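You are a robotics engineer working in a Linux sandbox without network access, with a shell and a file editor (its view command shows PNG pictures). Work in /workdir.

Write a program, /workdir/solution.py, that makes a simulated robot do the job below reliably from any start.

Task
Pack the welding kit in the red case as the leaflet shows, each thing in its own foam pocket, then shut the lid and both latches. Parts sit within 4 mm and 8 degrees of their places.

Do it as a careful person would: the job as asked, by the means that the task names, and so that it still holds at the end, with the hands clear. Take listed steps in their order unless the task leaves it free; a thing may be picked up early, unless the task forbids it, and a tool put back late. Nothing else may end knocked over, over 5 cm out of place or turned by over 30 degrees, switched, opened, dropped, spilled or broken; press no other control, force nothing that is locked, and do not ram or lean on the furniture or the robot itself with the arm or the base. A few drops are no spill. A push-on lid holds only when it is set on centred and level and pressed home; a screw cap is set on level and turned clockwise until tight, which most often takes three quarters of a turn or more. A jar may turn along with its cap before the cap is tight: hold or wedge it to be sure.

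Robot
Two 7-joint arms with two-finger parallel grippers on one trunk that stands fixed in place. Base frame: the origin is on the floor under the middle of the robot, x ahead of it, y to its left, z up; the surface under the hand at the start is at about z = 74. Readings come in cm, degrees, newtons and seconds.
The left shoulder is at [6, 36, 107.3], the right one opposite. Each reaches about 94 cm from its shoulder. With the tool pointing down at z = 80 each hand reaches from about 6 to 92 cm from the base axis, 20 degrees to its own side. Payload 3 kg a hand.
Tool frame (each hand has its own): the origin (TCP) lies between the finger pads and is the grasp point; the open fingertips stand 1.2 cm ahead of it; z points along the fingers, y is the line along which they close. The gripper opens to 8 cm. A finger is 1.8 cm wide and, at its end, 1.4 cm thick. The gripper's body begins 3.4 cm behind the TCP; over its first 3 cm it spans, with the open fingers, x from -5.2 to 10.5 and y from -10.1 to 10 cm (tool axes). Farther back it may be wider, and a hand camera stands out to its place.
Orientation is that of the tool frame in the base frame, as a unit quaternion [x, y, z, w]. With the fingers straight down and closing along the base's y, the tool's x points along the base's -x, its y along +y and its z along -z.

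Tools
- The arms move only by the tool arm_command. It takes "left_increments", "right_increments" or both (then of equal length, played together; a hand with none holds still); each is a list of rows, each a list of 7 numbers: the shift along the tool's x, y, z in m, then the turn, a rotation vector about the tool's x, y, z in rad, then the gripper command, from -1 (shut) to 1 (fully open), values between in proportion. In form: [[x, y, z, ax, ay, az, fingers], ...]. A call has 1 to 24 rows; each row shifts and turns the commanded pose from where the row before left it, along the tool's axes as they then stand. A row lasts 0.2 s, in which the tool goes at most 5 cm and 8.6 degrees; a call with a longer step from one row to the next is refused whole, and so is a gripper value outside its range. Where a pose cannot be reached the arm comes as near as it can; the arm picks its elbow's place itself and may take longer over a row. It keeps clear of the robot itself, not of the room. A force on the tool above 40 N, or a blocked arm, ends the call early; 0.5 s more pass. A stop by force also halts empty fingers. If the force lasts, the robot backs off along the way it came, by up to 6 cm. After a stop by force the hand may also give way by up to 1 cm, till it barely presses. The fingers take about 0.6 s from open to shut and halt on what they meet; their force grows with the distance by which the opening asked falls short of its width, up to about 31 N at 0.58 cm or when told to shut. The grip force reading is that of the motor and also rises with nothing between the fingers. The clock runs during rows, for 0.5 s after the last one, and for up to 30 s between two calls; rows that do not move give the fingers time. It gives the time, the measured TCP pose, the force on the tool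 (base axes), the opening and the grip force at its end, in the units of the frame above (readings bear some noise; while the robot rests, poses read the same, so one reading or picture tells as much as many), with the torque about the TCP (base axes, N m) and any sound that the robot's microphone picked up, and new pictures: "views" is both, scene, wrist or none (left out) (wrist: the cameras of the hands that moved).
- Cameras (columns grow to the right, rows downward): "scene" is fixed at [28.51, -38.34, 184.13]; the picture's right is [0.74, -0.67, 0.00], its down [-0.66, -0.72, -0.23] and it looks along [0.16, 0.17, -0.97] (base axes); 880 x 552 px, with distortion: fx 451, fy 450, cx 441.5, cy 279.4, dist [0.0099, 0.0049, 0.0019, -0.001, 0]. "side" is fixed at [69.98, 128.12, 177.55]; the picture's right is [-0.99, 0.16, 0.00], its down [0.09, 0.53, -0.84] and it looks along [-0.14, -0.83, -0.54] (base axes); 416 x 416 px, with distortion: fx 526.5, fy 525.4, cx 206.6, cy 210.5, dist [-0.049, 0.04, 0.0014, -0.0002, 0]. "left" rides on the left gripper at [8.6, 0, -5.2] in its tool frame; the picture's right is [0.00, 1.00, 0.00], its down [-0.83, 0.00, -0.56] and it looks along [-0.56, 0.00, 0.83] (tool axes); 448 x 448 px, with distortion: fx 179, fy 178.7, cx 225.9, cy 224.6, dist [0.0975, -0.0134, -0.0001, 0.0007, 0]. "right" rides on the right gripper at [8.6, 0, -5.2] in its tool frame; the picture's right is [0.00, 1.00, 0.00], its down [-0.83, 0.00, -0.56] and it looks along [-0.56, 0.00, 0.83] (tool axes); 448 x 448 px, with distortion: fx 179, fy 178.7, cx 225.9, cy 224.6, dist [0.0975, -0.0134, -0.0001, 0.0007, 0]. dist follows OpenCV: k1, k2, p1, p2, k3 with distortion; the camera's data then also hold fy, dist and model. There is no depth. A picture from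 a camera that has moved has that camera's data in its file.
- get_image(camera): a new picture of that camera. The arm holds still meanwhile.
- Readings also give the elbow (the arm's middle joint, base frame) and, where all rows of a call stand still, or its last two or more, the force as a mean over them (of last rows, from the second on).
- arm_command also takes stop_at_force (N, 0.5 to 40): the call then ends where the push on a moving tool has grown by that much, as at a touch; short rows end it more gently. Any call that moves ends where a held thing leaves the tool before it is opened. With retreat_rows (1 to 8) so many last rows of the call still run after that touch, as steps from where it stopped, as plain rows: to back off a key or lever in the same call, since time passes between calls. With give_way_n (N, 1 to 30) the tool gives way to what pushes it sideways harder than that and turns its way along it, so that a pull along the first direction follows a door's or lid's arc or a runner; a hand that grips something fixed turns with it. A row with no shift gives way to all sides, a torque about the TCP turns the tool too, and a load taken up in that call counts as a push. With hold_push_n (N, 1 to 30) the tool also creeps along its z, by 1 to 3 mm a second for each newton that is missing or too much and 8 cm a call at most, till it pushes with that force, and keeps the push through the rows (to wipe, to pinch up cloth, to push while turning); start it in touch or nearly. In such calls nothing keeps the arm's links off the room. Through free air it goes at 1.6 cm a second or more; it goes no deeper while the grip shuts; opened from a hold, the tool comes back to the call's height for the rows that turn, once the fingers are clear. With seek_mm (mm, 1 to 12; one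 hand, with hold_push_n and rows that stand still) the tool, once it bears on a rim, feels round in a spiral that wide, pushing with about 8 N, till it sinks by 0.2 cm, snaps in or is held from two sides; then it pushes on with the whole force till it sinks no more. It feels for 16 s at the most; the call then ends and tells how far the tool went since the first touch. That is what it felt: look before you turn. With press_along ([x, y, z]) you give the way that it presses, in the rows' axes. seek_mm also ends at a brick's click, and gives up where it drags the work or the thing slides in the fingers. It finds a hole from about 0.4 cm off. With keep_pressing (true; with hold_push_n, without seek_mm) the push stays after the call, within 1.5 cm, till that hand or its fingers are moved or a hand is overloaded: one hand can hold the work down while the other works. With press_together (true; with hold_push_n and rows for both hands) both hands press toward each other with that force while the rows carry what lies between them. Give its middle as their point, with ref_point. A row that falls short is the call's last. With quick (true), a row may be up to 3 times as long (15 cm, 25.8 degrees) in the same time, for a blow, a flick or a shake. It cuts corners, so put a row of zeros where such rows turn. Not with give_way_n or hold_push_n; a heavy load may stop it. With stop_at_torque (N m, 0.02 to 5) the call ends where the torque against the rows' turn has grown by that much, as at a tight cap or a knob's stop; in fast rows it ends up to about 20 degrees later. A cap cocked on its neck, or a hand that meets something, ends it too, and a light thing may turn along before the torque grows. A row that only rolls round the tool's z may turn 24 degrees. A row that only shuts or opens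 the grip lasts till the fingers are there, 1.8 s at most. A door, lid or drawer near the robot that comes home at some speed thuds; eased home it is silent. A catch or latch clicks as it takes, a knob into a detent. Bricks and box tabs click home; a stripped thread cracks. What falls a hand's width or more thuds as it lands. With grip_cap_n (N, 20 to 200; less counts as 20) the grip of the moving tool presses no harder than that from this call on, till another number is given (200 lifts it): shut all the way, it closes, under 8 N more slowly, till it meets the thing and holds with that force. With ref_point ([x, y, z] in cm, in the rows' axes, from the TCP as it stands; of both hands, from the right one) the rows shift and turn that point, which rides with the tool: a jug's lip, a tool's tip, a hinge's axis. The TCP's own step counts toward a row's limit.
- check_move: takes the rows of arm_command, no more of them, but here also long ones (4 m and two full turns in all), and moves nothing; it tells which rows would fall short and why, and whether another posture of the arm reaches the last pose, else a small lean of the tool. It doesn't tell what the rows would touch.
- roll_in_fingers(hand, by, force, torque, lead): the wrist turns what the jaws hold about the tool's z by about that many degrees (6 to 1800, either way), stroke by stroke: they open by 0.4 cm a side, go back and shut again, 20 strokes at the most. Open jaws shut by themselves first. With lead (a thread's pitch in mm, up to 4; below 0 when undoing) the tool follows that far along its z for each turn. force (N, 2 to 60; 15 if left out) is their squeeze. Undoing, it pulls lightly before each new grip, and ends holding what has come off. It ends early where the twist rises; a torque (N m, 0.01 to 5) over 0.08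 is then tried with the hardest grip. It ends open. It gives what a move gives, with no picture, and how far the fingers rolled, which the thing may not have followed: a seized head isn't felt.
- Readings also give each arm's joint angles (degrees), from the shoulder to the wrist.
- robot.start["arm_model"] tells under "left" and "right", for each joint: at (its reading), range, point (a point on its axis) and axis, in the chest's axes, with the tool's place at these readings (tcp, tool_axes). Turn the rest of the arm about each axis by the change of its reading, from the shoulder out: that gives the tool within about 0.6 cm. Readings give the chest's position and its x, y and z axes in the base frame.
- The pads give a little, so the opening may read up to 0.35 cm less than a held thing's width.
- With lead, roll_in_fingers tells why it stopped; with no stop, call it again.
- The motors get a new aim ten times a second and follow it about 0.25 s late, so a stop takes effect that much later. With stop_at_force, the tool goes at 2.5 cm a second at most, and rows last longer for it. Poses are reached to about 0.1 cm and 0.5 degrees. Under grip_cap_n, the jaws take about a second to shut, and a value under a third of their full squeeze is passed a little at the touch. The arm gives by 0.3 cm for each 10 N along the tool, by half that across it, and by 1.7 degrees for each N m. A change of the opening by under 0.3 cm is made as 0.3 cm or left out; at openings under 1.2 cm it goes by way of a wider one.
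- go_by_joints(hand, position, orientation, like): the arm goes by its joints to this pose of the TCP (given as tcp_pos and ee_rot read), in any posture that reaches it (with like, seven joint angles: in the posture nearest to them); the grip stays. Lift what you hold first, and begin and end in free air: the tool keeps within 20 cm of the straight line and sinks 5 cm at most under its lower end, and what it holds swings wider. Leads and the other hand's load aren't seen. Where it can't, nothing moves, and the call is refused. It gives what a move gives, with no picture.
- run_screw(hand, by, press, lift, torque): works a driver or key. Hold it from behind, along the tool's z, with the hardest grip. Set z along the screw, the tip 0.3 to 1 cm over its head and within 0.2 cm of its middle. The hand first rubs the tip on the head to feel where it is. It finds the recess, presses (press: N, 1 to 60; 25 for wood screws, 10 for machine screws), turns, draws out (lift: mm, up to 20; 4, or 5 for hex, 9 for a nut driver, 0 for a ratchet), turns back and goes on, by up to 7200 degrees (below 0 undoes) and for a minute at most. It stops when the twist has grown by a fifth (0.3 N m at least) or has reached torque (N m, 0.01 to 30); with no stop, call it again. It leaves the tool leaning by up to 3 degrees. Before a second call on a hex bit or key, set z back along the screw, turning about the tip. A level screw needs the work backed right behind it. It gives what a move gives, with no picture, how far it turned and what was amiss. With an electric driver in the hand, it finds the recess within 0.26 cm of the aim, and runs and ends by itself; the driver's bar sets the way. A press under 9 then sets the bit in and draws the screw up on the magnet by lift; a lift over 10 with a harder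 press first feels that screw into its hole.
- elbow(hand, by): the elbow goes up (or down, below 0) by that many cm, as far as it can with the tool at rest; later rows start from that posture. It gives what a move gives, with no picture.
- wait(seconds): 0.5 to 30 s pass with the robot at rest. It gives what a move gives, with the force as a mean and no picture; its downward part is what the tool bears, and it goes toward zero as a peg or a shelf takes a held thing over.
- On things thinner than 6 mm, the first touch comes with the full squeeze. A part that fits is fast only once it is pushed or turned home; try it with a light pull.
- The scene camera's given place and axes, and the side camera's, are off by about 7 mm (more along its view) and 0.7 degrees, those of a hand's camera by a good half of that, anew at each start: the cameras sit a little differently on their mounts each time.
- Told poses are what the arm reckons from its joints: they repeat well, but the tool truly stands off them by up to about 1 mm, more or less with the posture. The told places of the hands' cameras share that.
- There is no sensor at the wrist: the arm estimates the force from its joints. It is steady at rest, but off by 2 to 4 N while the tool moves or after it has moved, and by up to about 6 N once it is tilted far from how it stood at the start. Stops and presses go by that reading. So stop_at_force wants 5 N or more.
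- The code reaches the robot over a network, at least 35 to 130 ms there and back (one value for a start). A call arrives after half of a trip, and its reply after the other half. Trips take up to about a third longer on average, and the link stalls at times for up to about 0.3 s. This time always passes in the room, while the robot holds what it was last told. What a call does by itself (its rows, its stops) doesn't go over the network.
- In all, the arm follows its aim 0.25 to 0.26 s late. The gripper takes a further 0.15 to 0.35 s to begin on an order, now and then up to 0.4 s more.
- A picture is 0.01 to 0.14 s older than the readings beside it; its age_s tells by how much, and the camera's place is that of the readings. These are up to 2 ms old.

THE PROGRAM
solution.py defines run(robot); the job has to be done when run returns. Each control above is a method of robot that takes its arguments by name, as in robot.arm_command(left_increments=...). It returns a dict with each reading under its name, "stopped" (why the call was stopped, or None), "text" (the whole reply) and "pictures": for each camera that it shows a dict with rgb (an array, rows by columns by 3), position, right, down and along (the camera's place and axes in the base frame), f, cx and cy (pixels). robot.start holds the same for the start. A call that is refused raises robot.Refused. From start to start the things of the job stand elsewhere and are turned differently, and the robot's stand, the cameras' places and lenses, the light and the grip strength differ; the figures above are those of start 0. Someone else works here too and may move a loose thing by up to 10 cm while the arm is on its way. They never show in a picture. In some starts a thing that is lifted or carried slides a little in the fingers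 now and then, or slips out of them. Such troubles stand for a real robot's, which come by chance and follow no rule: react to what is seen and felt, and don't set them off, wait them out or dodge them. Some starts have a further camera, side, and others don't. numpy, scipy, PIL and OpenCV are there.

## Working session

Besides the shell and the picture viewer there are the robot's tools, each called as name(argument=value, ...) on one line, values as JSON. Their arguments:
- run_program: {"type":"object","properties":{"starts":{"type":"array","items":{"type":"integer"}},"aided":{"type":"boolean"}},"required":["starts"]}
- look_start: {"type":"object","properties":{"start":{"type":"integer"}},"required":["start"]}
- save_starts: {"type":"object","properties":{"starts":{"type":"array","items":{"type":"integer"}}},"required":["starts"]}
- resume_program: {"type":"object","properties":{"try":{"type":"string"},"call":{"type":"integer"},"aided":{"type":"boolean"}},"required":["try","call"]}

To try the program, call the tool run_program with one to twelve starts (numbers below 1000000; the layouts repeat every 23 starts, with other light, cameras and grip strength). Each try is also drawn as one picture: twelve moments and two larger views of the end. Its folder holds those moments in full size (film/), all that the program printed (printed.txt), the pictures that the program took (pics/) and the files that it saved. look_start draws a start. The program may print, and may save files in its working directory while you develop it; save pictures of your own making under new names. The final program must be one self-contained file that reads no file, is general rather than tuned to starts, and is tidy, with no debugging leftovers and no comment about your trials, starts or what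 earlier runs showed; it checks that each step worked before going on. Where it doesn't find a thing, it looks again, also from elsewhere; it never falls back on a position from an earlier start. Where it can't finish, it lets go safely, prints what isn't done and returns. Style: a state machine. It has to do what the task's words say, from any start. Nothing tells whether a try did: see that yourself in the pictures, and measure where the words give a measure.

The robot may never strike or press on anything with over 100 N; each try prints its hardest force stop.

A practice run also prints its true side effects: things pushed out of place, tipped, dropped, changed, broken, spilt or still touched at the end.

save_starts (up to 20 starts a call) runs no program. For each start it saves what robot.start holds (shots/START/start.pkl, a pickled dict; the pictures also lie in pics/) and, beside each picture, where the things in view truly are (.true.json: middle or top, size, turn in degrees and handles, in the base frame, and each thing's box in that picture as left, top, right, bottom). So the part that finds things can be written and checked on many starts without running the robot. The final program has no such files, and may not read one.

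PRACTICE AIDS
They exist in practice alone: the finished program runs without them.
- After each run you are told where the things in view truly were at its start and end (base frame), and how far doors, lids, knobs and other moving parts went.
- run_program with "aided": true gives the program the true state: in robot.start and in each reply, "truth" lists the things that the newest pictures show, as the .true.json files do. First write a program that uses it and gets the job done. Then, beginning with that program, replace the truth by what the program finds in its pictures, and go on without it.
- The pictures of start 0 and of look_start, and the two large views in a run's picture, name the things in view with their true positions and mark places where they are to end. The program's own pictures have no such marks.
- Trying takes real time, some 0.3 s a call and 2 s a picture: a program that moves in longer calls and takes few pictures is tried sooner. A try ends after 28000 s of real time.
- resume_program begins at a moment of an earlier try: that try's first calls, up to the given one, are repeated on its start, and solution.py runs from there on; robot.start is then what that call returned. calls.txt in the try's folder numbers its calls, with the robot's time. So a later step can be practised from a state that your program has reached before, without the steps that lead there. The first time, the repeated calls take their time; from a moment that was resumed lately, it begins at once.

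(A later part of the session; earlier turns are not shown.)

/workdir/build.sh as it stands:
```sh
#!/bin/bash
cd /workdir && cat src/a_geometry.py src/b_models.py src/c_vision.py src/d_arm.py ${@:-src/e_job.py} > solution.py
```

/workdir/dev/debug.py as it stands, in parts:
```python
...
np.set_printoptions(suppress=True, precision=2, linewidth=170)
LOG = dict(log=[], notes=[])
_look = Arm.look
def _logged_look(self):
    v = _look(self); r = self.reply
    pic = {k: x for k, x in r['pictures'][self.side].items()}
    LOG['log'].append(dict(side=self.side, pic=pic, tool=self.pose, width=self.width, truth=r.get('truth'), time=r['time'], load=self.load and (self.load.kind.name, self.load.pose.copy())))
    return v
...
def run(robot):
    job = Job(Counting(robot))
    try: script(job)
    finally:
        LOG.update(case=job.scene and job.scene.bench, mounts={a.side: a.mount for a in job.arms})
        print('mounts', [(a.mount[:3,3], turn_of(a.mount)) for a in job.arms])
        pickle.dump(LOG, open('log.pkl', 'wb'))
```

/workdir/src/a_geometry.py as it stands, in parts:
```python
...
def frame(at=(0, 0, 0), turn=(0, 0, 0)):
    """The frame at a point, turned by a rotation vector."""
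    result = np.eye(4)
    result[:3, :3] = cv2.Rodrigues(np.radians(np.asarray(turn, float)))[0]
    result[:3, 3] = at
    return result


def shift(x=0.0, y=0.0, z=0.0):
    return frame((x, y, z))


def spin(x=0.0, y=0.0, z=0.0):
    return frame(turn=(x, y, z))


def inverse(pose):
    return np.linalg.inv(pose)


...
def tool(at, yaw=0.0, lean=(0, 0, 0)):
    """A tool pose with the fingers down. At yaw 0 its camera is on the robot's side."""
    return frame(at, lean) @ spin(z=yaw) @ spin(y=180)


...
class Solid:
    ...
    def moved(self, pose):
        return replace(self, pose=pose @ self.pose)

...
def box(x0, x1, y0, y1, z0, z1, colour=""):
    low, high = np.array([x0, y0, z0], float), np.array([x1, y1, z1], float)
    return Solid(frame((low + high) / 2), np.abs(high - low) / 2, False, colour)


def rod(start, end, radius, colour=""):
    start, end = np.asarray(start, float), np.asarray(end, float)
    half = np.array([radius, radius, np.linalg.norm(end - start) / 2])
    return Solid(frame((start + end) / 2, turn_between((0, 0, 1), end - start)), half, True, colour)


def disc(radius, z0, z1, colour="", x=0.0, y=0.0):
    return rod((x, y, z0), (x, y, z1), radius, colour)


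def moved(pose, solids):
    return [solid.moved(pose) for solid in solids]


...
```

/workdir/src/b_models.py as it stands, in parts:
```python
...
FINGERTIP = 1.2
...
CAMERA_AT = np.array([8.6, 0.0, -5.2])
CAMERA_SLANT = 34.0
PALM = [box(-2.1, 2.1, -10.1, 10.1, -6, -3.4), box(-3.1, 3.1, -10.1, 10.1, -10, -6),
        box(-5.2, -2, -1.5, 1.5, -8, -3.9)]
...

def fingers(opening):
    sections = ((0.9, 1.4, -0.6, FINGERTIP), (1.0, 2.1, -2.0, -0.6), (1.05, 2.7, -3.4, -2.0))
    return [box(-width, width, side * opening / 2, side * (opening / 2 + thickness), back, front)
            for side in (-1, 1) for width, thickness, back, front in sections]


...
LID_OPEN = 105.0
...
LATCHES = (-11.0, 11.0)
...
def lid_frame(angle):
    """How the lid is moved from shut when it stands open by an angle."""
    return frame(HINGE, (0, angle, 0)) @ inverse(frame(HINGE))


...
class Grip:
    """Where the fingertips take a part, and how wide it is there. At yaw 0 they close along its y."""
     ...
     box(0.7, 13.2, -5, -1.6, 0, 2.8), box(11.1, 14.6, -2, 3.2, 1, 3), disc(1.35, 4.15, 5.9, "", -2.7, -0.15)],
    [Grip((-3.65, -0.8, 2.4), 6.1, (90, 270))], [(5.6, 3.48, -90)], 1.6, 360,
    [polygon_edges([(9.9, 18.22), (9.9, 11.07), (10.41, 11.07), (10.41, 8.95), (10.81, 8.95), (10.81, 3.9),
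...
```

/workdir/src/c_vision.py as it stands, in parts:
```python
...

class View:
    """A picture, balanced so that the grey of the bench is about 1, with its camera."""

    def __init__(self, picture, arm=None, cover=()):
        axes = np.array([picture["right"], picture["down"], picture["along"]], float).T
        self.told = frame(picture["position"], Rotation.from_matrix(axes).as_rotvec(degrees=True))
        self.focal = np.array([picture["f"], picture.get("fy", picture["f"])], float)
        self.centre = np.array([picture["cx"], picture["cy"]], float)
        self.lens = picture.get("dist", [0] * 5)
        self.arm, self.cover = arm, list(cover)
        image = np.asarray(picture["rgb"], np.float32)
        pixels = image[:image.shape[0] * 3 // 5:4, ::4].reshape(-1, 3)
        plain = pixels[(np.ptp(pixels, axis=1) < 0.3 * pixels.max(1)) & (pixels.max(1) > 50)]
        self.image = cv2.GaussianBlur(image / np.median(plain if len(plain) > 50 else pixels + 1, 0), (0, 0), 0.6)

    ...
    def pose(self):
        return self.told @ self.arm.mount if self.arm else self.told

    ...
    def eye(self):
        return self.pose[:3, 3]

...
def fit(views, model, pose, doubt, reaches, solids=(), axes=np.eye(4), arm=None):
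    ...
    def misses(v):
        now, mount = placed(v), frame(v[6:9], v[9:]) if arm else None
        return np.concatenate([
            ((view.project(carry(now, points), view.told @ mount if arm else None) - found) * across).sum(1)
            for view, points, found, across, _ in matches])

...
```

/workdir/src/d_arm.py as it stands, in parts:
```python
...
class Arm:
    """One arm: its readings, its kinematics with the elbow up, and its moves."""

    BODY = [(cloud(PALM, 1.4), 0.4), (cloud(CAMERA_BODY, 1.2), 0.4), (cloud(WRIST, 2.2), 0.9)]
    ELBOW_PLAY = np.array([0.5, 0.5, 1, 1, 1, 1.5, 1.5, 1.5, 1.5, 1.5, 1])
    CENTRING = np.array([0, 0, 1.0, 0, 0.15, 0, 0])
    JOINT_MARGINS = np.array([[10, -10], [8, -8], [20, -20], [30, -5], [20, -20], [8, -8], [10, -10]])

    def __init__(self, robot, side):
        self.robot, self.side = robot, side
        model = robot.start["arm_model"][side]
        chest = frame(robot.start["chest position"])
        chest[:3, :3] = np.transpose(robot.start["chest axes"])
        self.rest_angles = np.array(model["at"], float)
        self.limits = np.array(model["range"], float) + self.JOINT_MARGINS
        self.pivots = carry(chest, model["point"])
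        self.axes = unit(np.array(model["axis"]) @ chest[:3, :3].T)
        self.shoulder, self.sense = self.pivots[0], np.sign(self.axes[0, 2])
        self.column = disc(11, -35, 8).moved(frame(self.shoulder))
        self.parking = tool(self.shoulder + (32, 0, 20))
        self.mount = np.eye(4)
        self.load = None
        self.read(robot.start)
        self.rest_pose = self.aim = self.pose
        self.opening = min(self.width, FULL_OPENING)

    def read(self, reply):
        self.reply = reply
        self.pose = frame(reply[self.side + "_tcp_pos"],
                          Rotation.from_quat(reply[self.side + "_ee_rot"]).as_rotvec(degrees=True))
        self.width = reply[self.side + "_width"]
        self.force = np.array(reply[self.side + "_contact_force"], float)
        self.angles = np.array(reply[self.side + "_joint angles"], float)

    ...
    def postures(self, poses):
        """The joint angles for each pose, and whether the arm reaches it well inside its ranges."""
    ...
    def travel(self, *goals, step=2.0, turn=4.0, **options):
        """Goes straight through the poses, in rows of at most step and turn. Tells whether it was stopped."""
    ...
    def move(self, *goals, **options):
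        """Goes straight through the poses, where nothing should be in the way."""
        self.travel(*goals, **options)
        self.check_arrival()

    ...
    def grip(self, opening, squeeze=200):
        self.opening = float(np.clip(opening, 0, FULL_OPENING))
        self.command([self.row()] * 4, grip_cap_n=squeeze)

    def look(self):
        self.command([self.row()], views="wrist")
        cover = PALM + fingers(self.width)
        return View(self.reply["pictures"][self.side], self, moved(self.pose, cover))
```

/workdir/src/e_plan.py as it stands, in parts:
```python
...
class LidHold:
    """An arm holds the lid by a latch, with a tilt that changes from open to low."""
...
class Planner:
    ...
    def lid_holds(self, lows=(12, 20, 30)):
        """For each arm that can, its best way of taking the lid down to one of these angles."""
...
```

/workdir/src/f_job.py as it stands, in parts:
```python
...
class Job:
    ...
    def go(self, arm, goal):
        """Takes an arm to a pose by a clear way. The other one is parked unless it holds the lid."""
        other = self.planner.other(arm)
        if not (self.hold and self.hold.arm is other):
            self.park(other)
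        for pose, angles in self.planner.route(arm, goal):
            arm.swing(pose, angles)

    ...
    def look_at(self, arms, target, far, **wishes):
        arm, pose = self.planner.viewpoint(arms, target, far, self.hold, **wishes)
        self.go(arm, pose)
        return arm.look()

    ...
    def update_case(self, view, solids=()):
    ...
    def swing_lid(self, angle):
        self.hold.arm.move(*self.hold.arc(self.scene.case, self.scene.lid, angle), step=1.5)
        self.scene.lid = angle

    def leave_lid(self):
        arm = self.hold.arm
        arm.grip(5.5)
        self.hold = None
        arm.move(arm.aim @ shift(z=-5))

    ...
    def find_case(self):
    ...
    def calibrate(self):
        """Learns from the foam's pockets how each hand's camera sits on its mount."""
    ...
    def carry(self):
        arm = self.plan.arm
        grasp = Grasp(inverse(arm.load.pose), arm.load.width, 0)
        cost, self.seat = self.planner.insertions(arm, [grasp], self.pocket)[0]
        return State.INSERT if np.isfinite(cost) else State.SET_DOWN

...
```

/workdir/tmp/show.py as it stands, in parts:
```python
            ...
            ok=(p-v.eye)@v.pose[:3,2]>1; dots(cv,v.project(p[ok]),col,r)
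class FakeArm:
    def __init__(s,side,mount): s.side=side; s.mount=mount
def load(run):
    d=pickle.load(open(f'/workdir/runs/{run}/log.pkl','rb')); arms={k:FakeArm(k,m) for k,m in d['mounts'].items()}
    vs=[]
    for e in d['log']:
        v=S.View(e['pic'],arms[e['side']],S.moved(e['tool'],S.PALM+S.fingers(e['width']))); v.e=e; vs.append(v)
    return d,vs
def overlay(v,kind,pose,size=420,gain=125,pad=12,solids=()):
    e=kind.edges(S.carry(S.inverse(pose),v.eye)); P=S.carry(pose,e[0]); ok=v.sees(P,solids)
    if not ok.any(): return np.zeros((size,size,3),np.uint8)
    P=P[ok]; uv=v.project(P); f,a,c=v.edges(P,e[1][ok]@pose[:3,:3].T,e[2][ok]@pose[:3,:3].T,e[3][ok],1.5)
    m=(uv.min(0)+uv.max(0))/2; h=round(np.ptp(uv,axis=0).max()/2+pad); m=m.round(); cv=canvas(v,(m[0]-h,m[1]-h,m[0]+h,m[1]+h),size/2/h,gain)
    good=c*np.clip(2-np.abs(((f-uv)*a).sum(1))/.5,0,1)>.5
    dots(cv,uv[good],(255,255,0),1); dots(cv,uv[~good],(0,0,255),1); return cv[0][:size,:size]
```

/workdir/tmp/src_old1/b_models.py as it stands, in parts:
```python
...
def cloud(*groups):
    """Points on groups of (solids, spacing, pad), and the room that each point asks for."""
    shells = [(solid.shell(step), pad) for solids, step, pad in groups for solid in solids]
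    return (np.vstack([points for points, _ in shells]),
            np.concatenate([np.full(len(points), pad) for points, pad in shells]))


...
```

View /workdir/tmp/m.png

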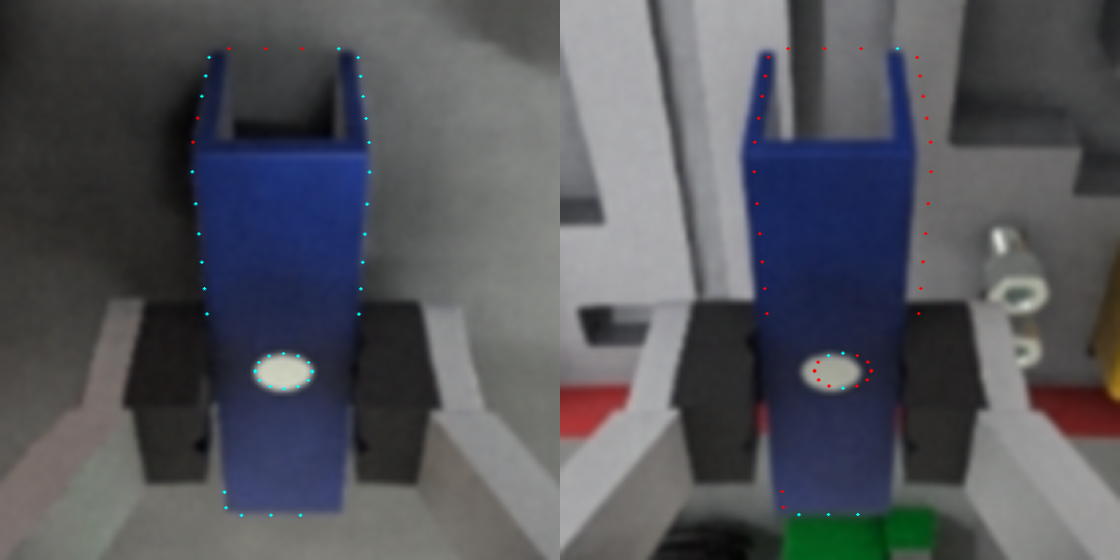

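```bash
cd /workdir
python3 - <<'E'
p='src/c_vision.py'; s=open(p).read()
s=s.replace('''class View:
    """A picture, balanced so that the grey of the bench is about 1, with its camera."""

    def __init__(self, picture, arm=None, cover=()):
        axes = np.array([picture["right"], picture["down"], picture["along"]], float).T
        self.told = frame(picture["position"], Rotation.from_matrix(axes).as_rotvec(degrees=True))
''','''def camera_frame(picture):
    axes = np.array([picture["right"], picture["down"], picture["along"]], float).T
    return frame(picture["position"], Rotation.from_matrix(axes).as_rotvec(degrees=True))


class View:
    """A hand camera's picture, balanced so that the grey of the bench is about 1."""

    def __init__(self, picture, arm):
        self.arm, self.tool = arm, arm.pose
        self.cover = moved(arm.pose, PALM + fingers(arm.width))
''')
s=s.replace('''        self.arm, self.cover = arm, list(cover)
''','')
s=s.replace("return self.told @ self.arm.mount if self.arm else self.told","return self.tool @ self.arm.camera @ self.arm.mount")
s=s.replace("view.told @ mount if arm else None","view.tool @ arm.camera @ mount if arm else None")
open(p,'w').write(s)
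p='src/d_arm.py'; s=open(p).read()
s=s.replace('''        self.mount = np.eye(4)
        self.load = None
        self.read(robot.start)
''','''        self.read(robot.start)
        self.camera = inverse(self.pose) @ camera_frame(robot.start["pictures"][side])
        self.mount = np.eye(4)
        self.load = None
''')
s=s.replace('''        cover = PALM + fingers(self.width)
        return View(self.reply["pictures"][self.side], self, moved(self.pose, cover))''','''        return View(self.reply["pictures"][self.side], self)''')
s=s.replace("[(cloud(PALM, 1.4), 0.4), (cloud(CAMERA_BODY, 1.2), 0.4), (cloud(WRIST, 2.2), 0.9)]","[(cloud(PALM, 1.2), 0.3), (cloud(CAMERA_BODY, 1.0), 0.3), (cloud(WRIST, 1.6), 0.5)]")
open(p,'w').write(s)
p='src/b_models.py'; s=open(p).read()
a=s.index("PALM = ["); b=s.index("def fingers")
s=s[:a]+'''PALM = [box(-2.1, 2.1, -10.1, 10.1, -10, -3.4), box(-3.1, 3.1, -5, 5, -10, -6.5), box(-5.2, -2, -1.5, 1.5, -8, -4.1)]
CAMERA_BODY = [box(-1.3, 1.3, -1.6, 1.6, -1.9, 0).moved(frame(CAMERA_AT, (0, -CAMERA_SLANT, 0))),
               rod((8, 0, -7), (2.5, 0, -9.5), 0.6)]
WRIST = [disc(4.5, -27, -10), box(-3.2, 3.2, -9.3, 0, -14.7, -10.5), box(-1, 1, 0, 10, -12.5, -10)]


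'''+s[b:]
s=s.replace("[Grip((-3.65, -0.8, 2.4), 6.1, (90, 270))]","[Grip((-3.68, -1.3, 2.85), 6.16, (90, 270))]")
open(p,'w').write(s)
p='tmp/show.py'; s=open(p).read()
a=s.index("class FakeArm"); b=s.index("def overlay")
s=s[:a]+'''class FakeArm:
    def __init__(s,side,mount,camera): s.side=side; s.mount=mount; s.camera=camera
def load(run):
    d=pickle.load(open(f'/workdir/runs/{run}/log.pkl','rb')); arms={k:FakeArm(k,m,d.get('cameras',{}).get(k)) for k,m in d['mounts'].items()}
    vs=[]
    for e in d['log']:
        a=arms[e['side']]; a.pose=e['tool']; a.width=e['width']
        if a.camera is None: a.camera=S.inverse(a.pose)@S.camera_frame(e['pic'])
        v=S.View(e['pic'],a); v.e=e; vs.append(v)
    return d,vs
'''+s[b:]
open(p,'w').write(s)
p='dev/debug.py'; s=open(p).read()
s=s.replace("mounts={a.side: a.mount for a in job.arms})","mounts={a.side: a.mount for a in job.arms}, cameras={a.side: a.camera for a in job.arms})")
s=s.replace("LOG = dict(log=[], notes=[])","""LOG = dict(log=[], notes=[])
import builtins
_dbg = open('debug.txt', 'w')
def print(*a, show=False):
    builtins.print(*a, file=_dbg, flush=True)
    if show: builtins.print(*a)""")
open(p,'w').write(s)
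E
cat > dev/k3.py <<'E'

def script(s):
    s.find_case(); s.calibrate(); R, L = s.arms; sc = s.scene
    DEPTH = [-16.2]
    LidHold.pose = lambda h, case, angle: case @ tool(carry(lid_frame(angle), (DEPTH[0], h.latch, 2.55))) @ spin(y=np.interp(angle, (h.low, LID_OPEN), h.tilts))
    def cycle(hold, squeeze, depth, back=True):
        DEPTH[0] = depth; arm = hold.arm; print('CYCLE', arm.side, hold.latch, hold.tilts, hold.low, squeeze, depth)
        s.update_case(s.look_at([arm], carry(sc.case, (-3, hold.latch / 2, 0)), 18))
        pinch = hold.pose(sc.case, LID_OPEN); arm.grip(5.5); s.go(arm, pinch @ shift(z=-4)); arm.move(pinch, stop_at_force=10)
        arm.grip(0, squeeze); s.hold = hold; arm.look(); f0 = arm.force.copy()
        for a in (80, 55, 30, hold.low) + ((30, 55, 80, 104) if back else ()):
            s.swing_lid(a); print('  ', a, 'F', arm.force - f0, 'w', arm.width, 'T', arm.reply[arm.side + '_ft_torque'])
            if a in (hold.low, 104): arm.look(); print('   pic', len(LOG['log']) - 1)
        s.leave_lid(); sc.lid = LID_OPEN if back else 0
    for hold in s.planner.lid_holds():
        cycle(hold, 20, -16.2); cycle(hold, 200, -15.2)
    hold = s.planner.lid_holds((0,))[0]; cycle(hold, 200, -15.2, False); arm = hold.arm; arm.look()
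    for latch, arm in zip(LATCHES, (L, R)):
        other = s.planner.other(arm); hinge = np.array((-12.9, latch, 3.1))
        def at(angle, extra=0, tilt=-15):
            p = hinge + carry(spin(y=-angle), (-3.5, 0, 0.15 - extra))
            return sc.case @ tool(p) @ spin(y=tilt) @ shift(0.9, 0, -FINGERTIP)
        print('LATCH', arm.side, arm.postures([at(a) for a in (0, 45, 90)]))
        arm.grip(0); s.go(arm, shift(z=5) @ at(0)); arm.look(); arm.move(at(-10)); f0 = arm.force.copy()
        for a, e in ((15, 0), (30, 0), (45, 0), (60, 0), (70, 0), (80, 0), (90, 0), (90, .3), (90, .6), (90, .9)):
            st = arm.travel(at(a, e), step=.2); print('  ', a, e, 'F', arm.force - f0, st, 'tip', carry(inverse(sc.case) @ arm.pose, (-.9, 0, 1.2)))
            if a in (30, 60, 80) or e == .6: arm.look()
            if arm.force[0] - f0[0] < -18: break
        arm.move(shift(x=-2) @ arm.aim); arm.move(shift(z=8) @ arm.aim); arm.grip(8); arm.look(); print('   pic', len(LOG['log']) - 1)
    for y in (-11, 11):
        for yaw in (0, 90, 180):
            try: s.look_at([R, L], carry(sc.case, (-13, y, 2)), 14, facing=tool((0, 0, 0), yaw), oblique=40); print('   pic', len(LOG['log']) - 1)
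            except Setback as e: print(e)
E
./build.sh src/e_plan.py src/f_job.py dev/debug.py dev/k3.py; python3 -c "import solution"; rm -f debug.txt
```

```text
(no output)
```

run_program(starts=[12,8], aided=true)

```text
start 12: the program crashed; ended at 254 s after 134 calls; force stops 0; side effects: none; picture: runs/016_start12/film.png
truly, at the start (base frame, cm): finished welder with tied flex middle [47.9, -45.1, 76.9], turned 177.0 degrees; small cup die middle [46.1, 17.6, 75.5], turned -43.0 degrees; small nose die middle [46.6, 26.8, 75.7], turned -76.0 degrees; medium cup die middle [65.9, 2.7, 75.6], turned -102.0 degrees; medium nose die middle [29.5, 14.8, 75.8], turned -57.0 degrees; large cup die middle [28.2, -3.0, 75.7], turned -119.0 degrees; large nose die middle [29.5, 22.9, 75.9], turned -77.0 degrees; die bolt middle [39.8, 15.6, 75.6], turned -143.0 degrees; die bolt middle [51.1, 26.7, 75.6], turned -108.0 degrees; die bolt middle [29.2, 33.2, 75.6], turned 171.0 degrees; white trial coupler middle [68.3, 37.3, 75.7], turned -166.0 degrees; white trial coupler middle [54.0, 34.5, 75.7], turned 6.0 degrees; blue stand foot middle [54.6, 19.6, 75.1], turned 117.0 degrees; blue stand foot middle [63.2, 27.4, 75.1], turned -97.0 degrees; yellow tape measure middle [28.9, -25.0, 75.3], turned -111.0 degrees; pipe marker middle [55.5, -32.8, 74.7], turned -103.0 degrees
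truly, at the end (base frame, cm): finished welder with tied flex middle [47.9, -45.1, 76.9], turned 177.0 degrees; small cup die middle [46.1, 17.6, 75.5], turned -43.0 degrees; small nose die middle [46.6, 26.8, 75.7], turned -76.0 degrees; medium cup die middle [65.9, 2.7, 75.6], turned -102.0 degrees; medium nose die middle [29.5, 14.8, 75.8], turned -57.0 degrees; large cup die middle [28.2, -3.0, 75.7], turned -119.0 degrees; large nose die middle [29.5, 22.9, 75.9], turned -77.0 degrees; die bolt middle [39.8, 15.6, 75.6], turned -143.0 degrees; die bolt middle [51.1, 26.7, 75.6], turned -108.0 degrees; die bolt middle [29.2, 33.2, 75.6], turned 171.0 degrees; white trial coupler middle [68.3, 37.3, 75.7], turned -166.0 degrees; white trial coupler middle [54.0, 34.5, 75.7], turned 6.0 degrees; blue stand foot middle [54.6, 19.6, 75.1], turned 117.0 degrees; blue stand foot middle [63.2, 27.4, 75.1], turned -97.0 degrees; yellow tape measure middle [28.9, -25.0, 75.3], turned -111.0 degrees; pipe marker middle [55.5, -32.8, 74.7], turned -103.0 degrees
Traceback (most recent call last):
  File "solution.py", line 1528, in run
    try: script(job)
         ~~~~~~^^^^^
  File "solution.py", line 1549, in script
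    hold = s.planner.lid_holds((0,))[0]; cycle(hold, 200, -15.2, False); arm = hold.arm; arm.look()
                                         ~~~~~^^^^^^^^^^^^^^^^^^^^^^^^^
  File "solution.py", line 1544, in cycle
    s.swing_lid(a); print('  ', a, 'F', arm.force - f0, 'w', arm.width, 'T', arm.reply[arm.side + '_ft_torque'])
    ~~~~~~~~~~~^^^
  File "solution.py", line 1277, in swing_lid
    self.hold.arm.move(*self.hold.arc(self.scene.case, self.scene.lid, angle), step=1.5)
    ~~~~~~~~~~~~~~~~~~^^^^^^^^^^^^^^^^^^^^^^^^^^^^^^^^^^^^^^^^^^^^^^^^^^^^^^^^^^^^^^^^^^
  File "solution.py", line 799, in move
    self.check_arrival()
    ~~~~~~~~~~~~~~~~~~^^
  File "solution.py", line 812, in check_arrival
    raise Setback(f"the {self.side} arm did not get through ({self.reply['stopped'] or 'out of reach'})")
<run_path>.Setback: the right arm did not get through (stopped in row 7 (right hand): the held thing left the tool; the commanded pose is now the measured one)

start 8: the program crashed; ended at 262 s after 135 calls; force stops 1, the hardest at 40 N; side effects: kc latch right is still touched; picture: runs/016_start8/film.png
truly, at the start (base frame, cm): finished welder with tied flex middle [51.8, -55.3, 76.9], turned -178.0 degrees; small cup die middle [42.3, 25.8, 75.5], turned -58.0 degrees; small nose die middle [69.4, 14.1, 75.7], turned -49.0 degrees; medium cup die middle [73.6, 3.3, 75.6], turned 148.0 degrees; medium nose die middle [51.3, 26.0, 75.8], turned -63.0 degrees; large cup die middle [50.0, 6.7, 75.7], turned 155.0 degrees; large nose die middle [61.5, 21.5, 75.9], turned 141.0 degrees; die bolt middle [40.1, -14.6, 75.6], turned -79.0 degrees; die bolt middle [39.8, 9.9, 75.6], turned 19.0 degrees; die bolt middle [40.0, -10.4,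 75.6], turned 42.0 degrees; white trial coupler middle [71.3, 21.8, 75.7], turned -149.0 degrees; white trial coupler middle [63.1, 14.6, 75.7], turned 78.0 degrees; blue stand foot middle [79.1, 11.1, 75.1], turned -143.0 degrees; blue stand foot middle [59.5, 5.5, 75.1], turned -153.0 degrees; yellow tape measure middle [43.1, -43.3, 75.3], turned -87.0 degrees; pipe marker middle [53.3, -43.6, 74.7], turned -65.0 degrees
truly, at the end (base frame, cm): finished welder with tied flex middle [51.8, -55.3, 76.9], turned -178.0 degrees; small cup die middle [42.3, 25.8, 75.5], turned -58.0 degrees; small nose die middle [69.4, 14.1, 75.7], turned -49.0 degrees; medium cup die middle [73.6, 3.3, 75.6], turned 148.0 degrees; medium nose die middle [51.3, 26.0, 75.8], turned -63.0 degrees; large cup die middle [50.0, 6.7, 75.7], turned 155.0 degrees; large nose die middle [61.5, 21.5, 75.9], turned 141.0 degrees; die bolt middle [40.1, -14.6, 75.6], turned -79.0 degrees; die bolt middle [39.8, 9.9, 75.6], turned 19.0 degrees; die bolt middle [40.0, -10.4, 75.6], turned 42.0 degrees; white trial coupler middle [71.3, 21.8, 75.7], turned -149.0 degrees; white trial coupler middle [63.1, 14.6, 75.7], turned 78.0 degrees; blue stand foot middle [79.1, 11.1, 75.1], turned -143.0 degrees; blue stand foot middle [59.5, 5.5, 75.1], turned -153.0 degrees; yellow tape measure middle [43.1, -43.3, 75.3], turned -87.0 degrees; pipe marker middle [53.3, -43.6, 74.7], turned -65.0 degrees
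Traceback (most recent call last):
  File "solution.py", line 1528, in run
    try: script(job)
         ~~~~~~^^^^^
  File "solution.py", line 1549, in script
    hold = s.planner.lid_holds((0,))[0]; cycle(hold, 200, -15.2, False); arm = hold.arm; arm.look()
                                         ~~~~~^^^^^^^^^^^^^^^^^^^^^^^^^
  File "solution.py", line 1544, in cycle
    s.swing_lid(a); print('  ', a, 'F', arm.force - f0, 'w', arm.width, 'T', arm.reply[arm.side + '_ft_torque'])
    ~~~~~~~~~~~^^^
  File "solution.py", line 1277, in swing_lid
    self.hold.arm.move(*self.hold.arc(self.scene.case, self.scene.lid, angle), step=1.5)
    ~~~~~~~~~~~~~~~~~~^^^^^^^^^^^^^^^^^^^^^^^^^^^^^^^^^^^^^^^^^^^^^^^^^^^^^^^^^^^^^^^^^^
  File "solution.py", line 799, in move
    self.check_arrival()
    ~~~~~~~~~~~~~~~~~~^^
  File "solution.py", line 812, in check_arrival
    raise Setback(f"the {self.side} arm did not get through ({self.reply['stopped'] or 'out of reach'})")
<run_path>.Setback: the right arm did not get through (stopped in row 14 (right hand): the force on the tool passed its limit at 40 N (the readings are from after the stop); the commanded pose is now the measured one)
```

```bash
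cd /workdir; ls; ls runs; wc -l src/* dev/*
```

```text
build.sh
dev
pics
runs
shots
solution.py
src
start0
tmp
003_start1
004_start12
005_start12
006_start12
007_start12
008_start12
009_start12
009_start20
010_start12
010_start20
011_start12
012_start12
012_start3
013_start12
014_start12
015_start100
015_start101
015_start102
015_start103
015_start104
015_start105
015_start106
015_start107
015_start108
015_start109
015_start110
015_start111
016_start12
016_start8
  220 src/a_geometry.py
  205 src/b_models.py
  217 src/c_vision.py
  178 src/d_arm.py
  347 src/e_plan.py
  304 src/f_job.py
   61 dev/debug.py
   16 dev/e1.py
   42 dev/e2.py
   20 dev/e3.py
   17 dev/e4.py
   19 dev/e5.py
  128 dev/j1.py
   31 dev/j2.py
   51 dev/k1.py
   26 dev/k2.py
   33 dev/k3.py
   40 dev/xlib.py
 1955 total
```

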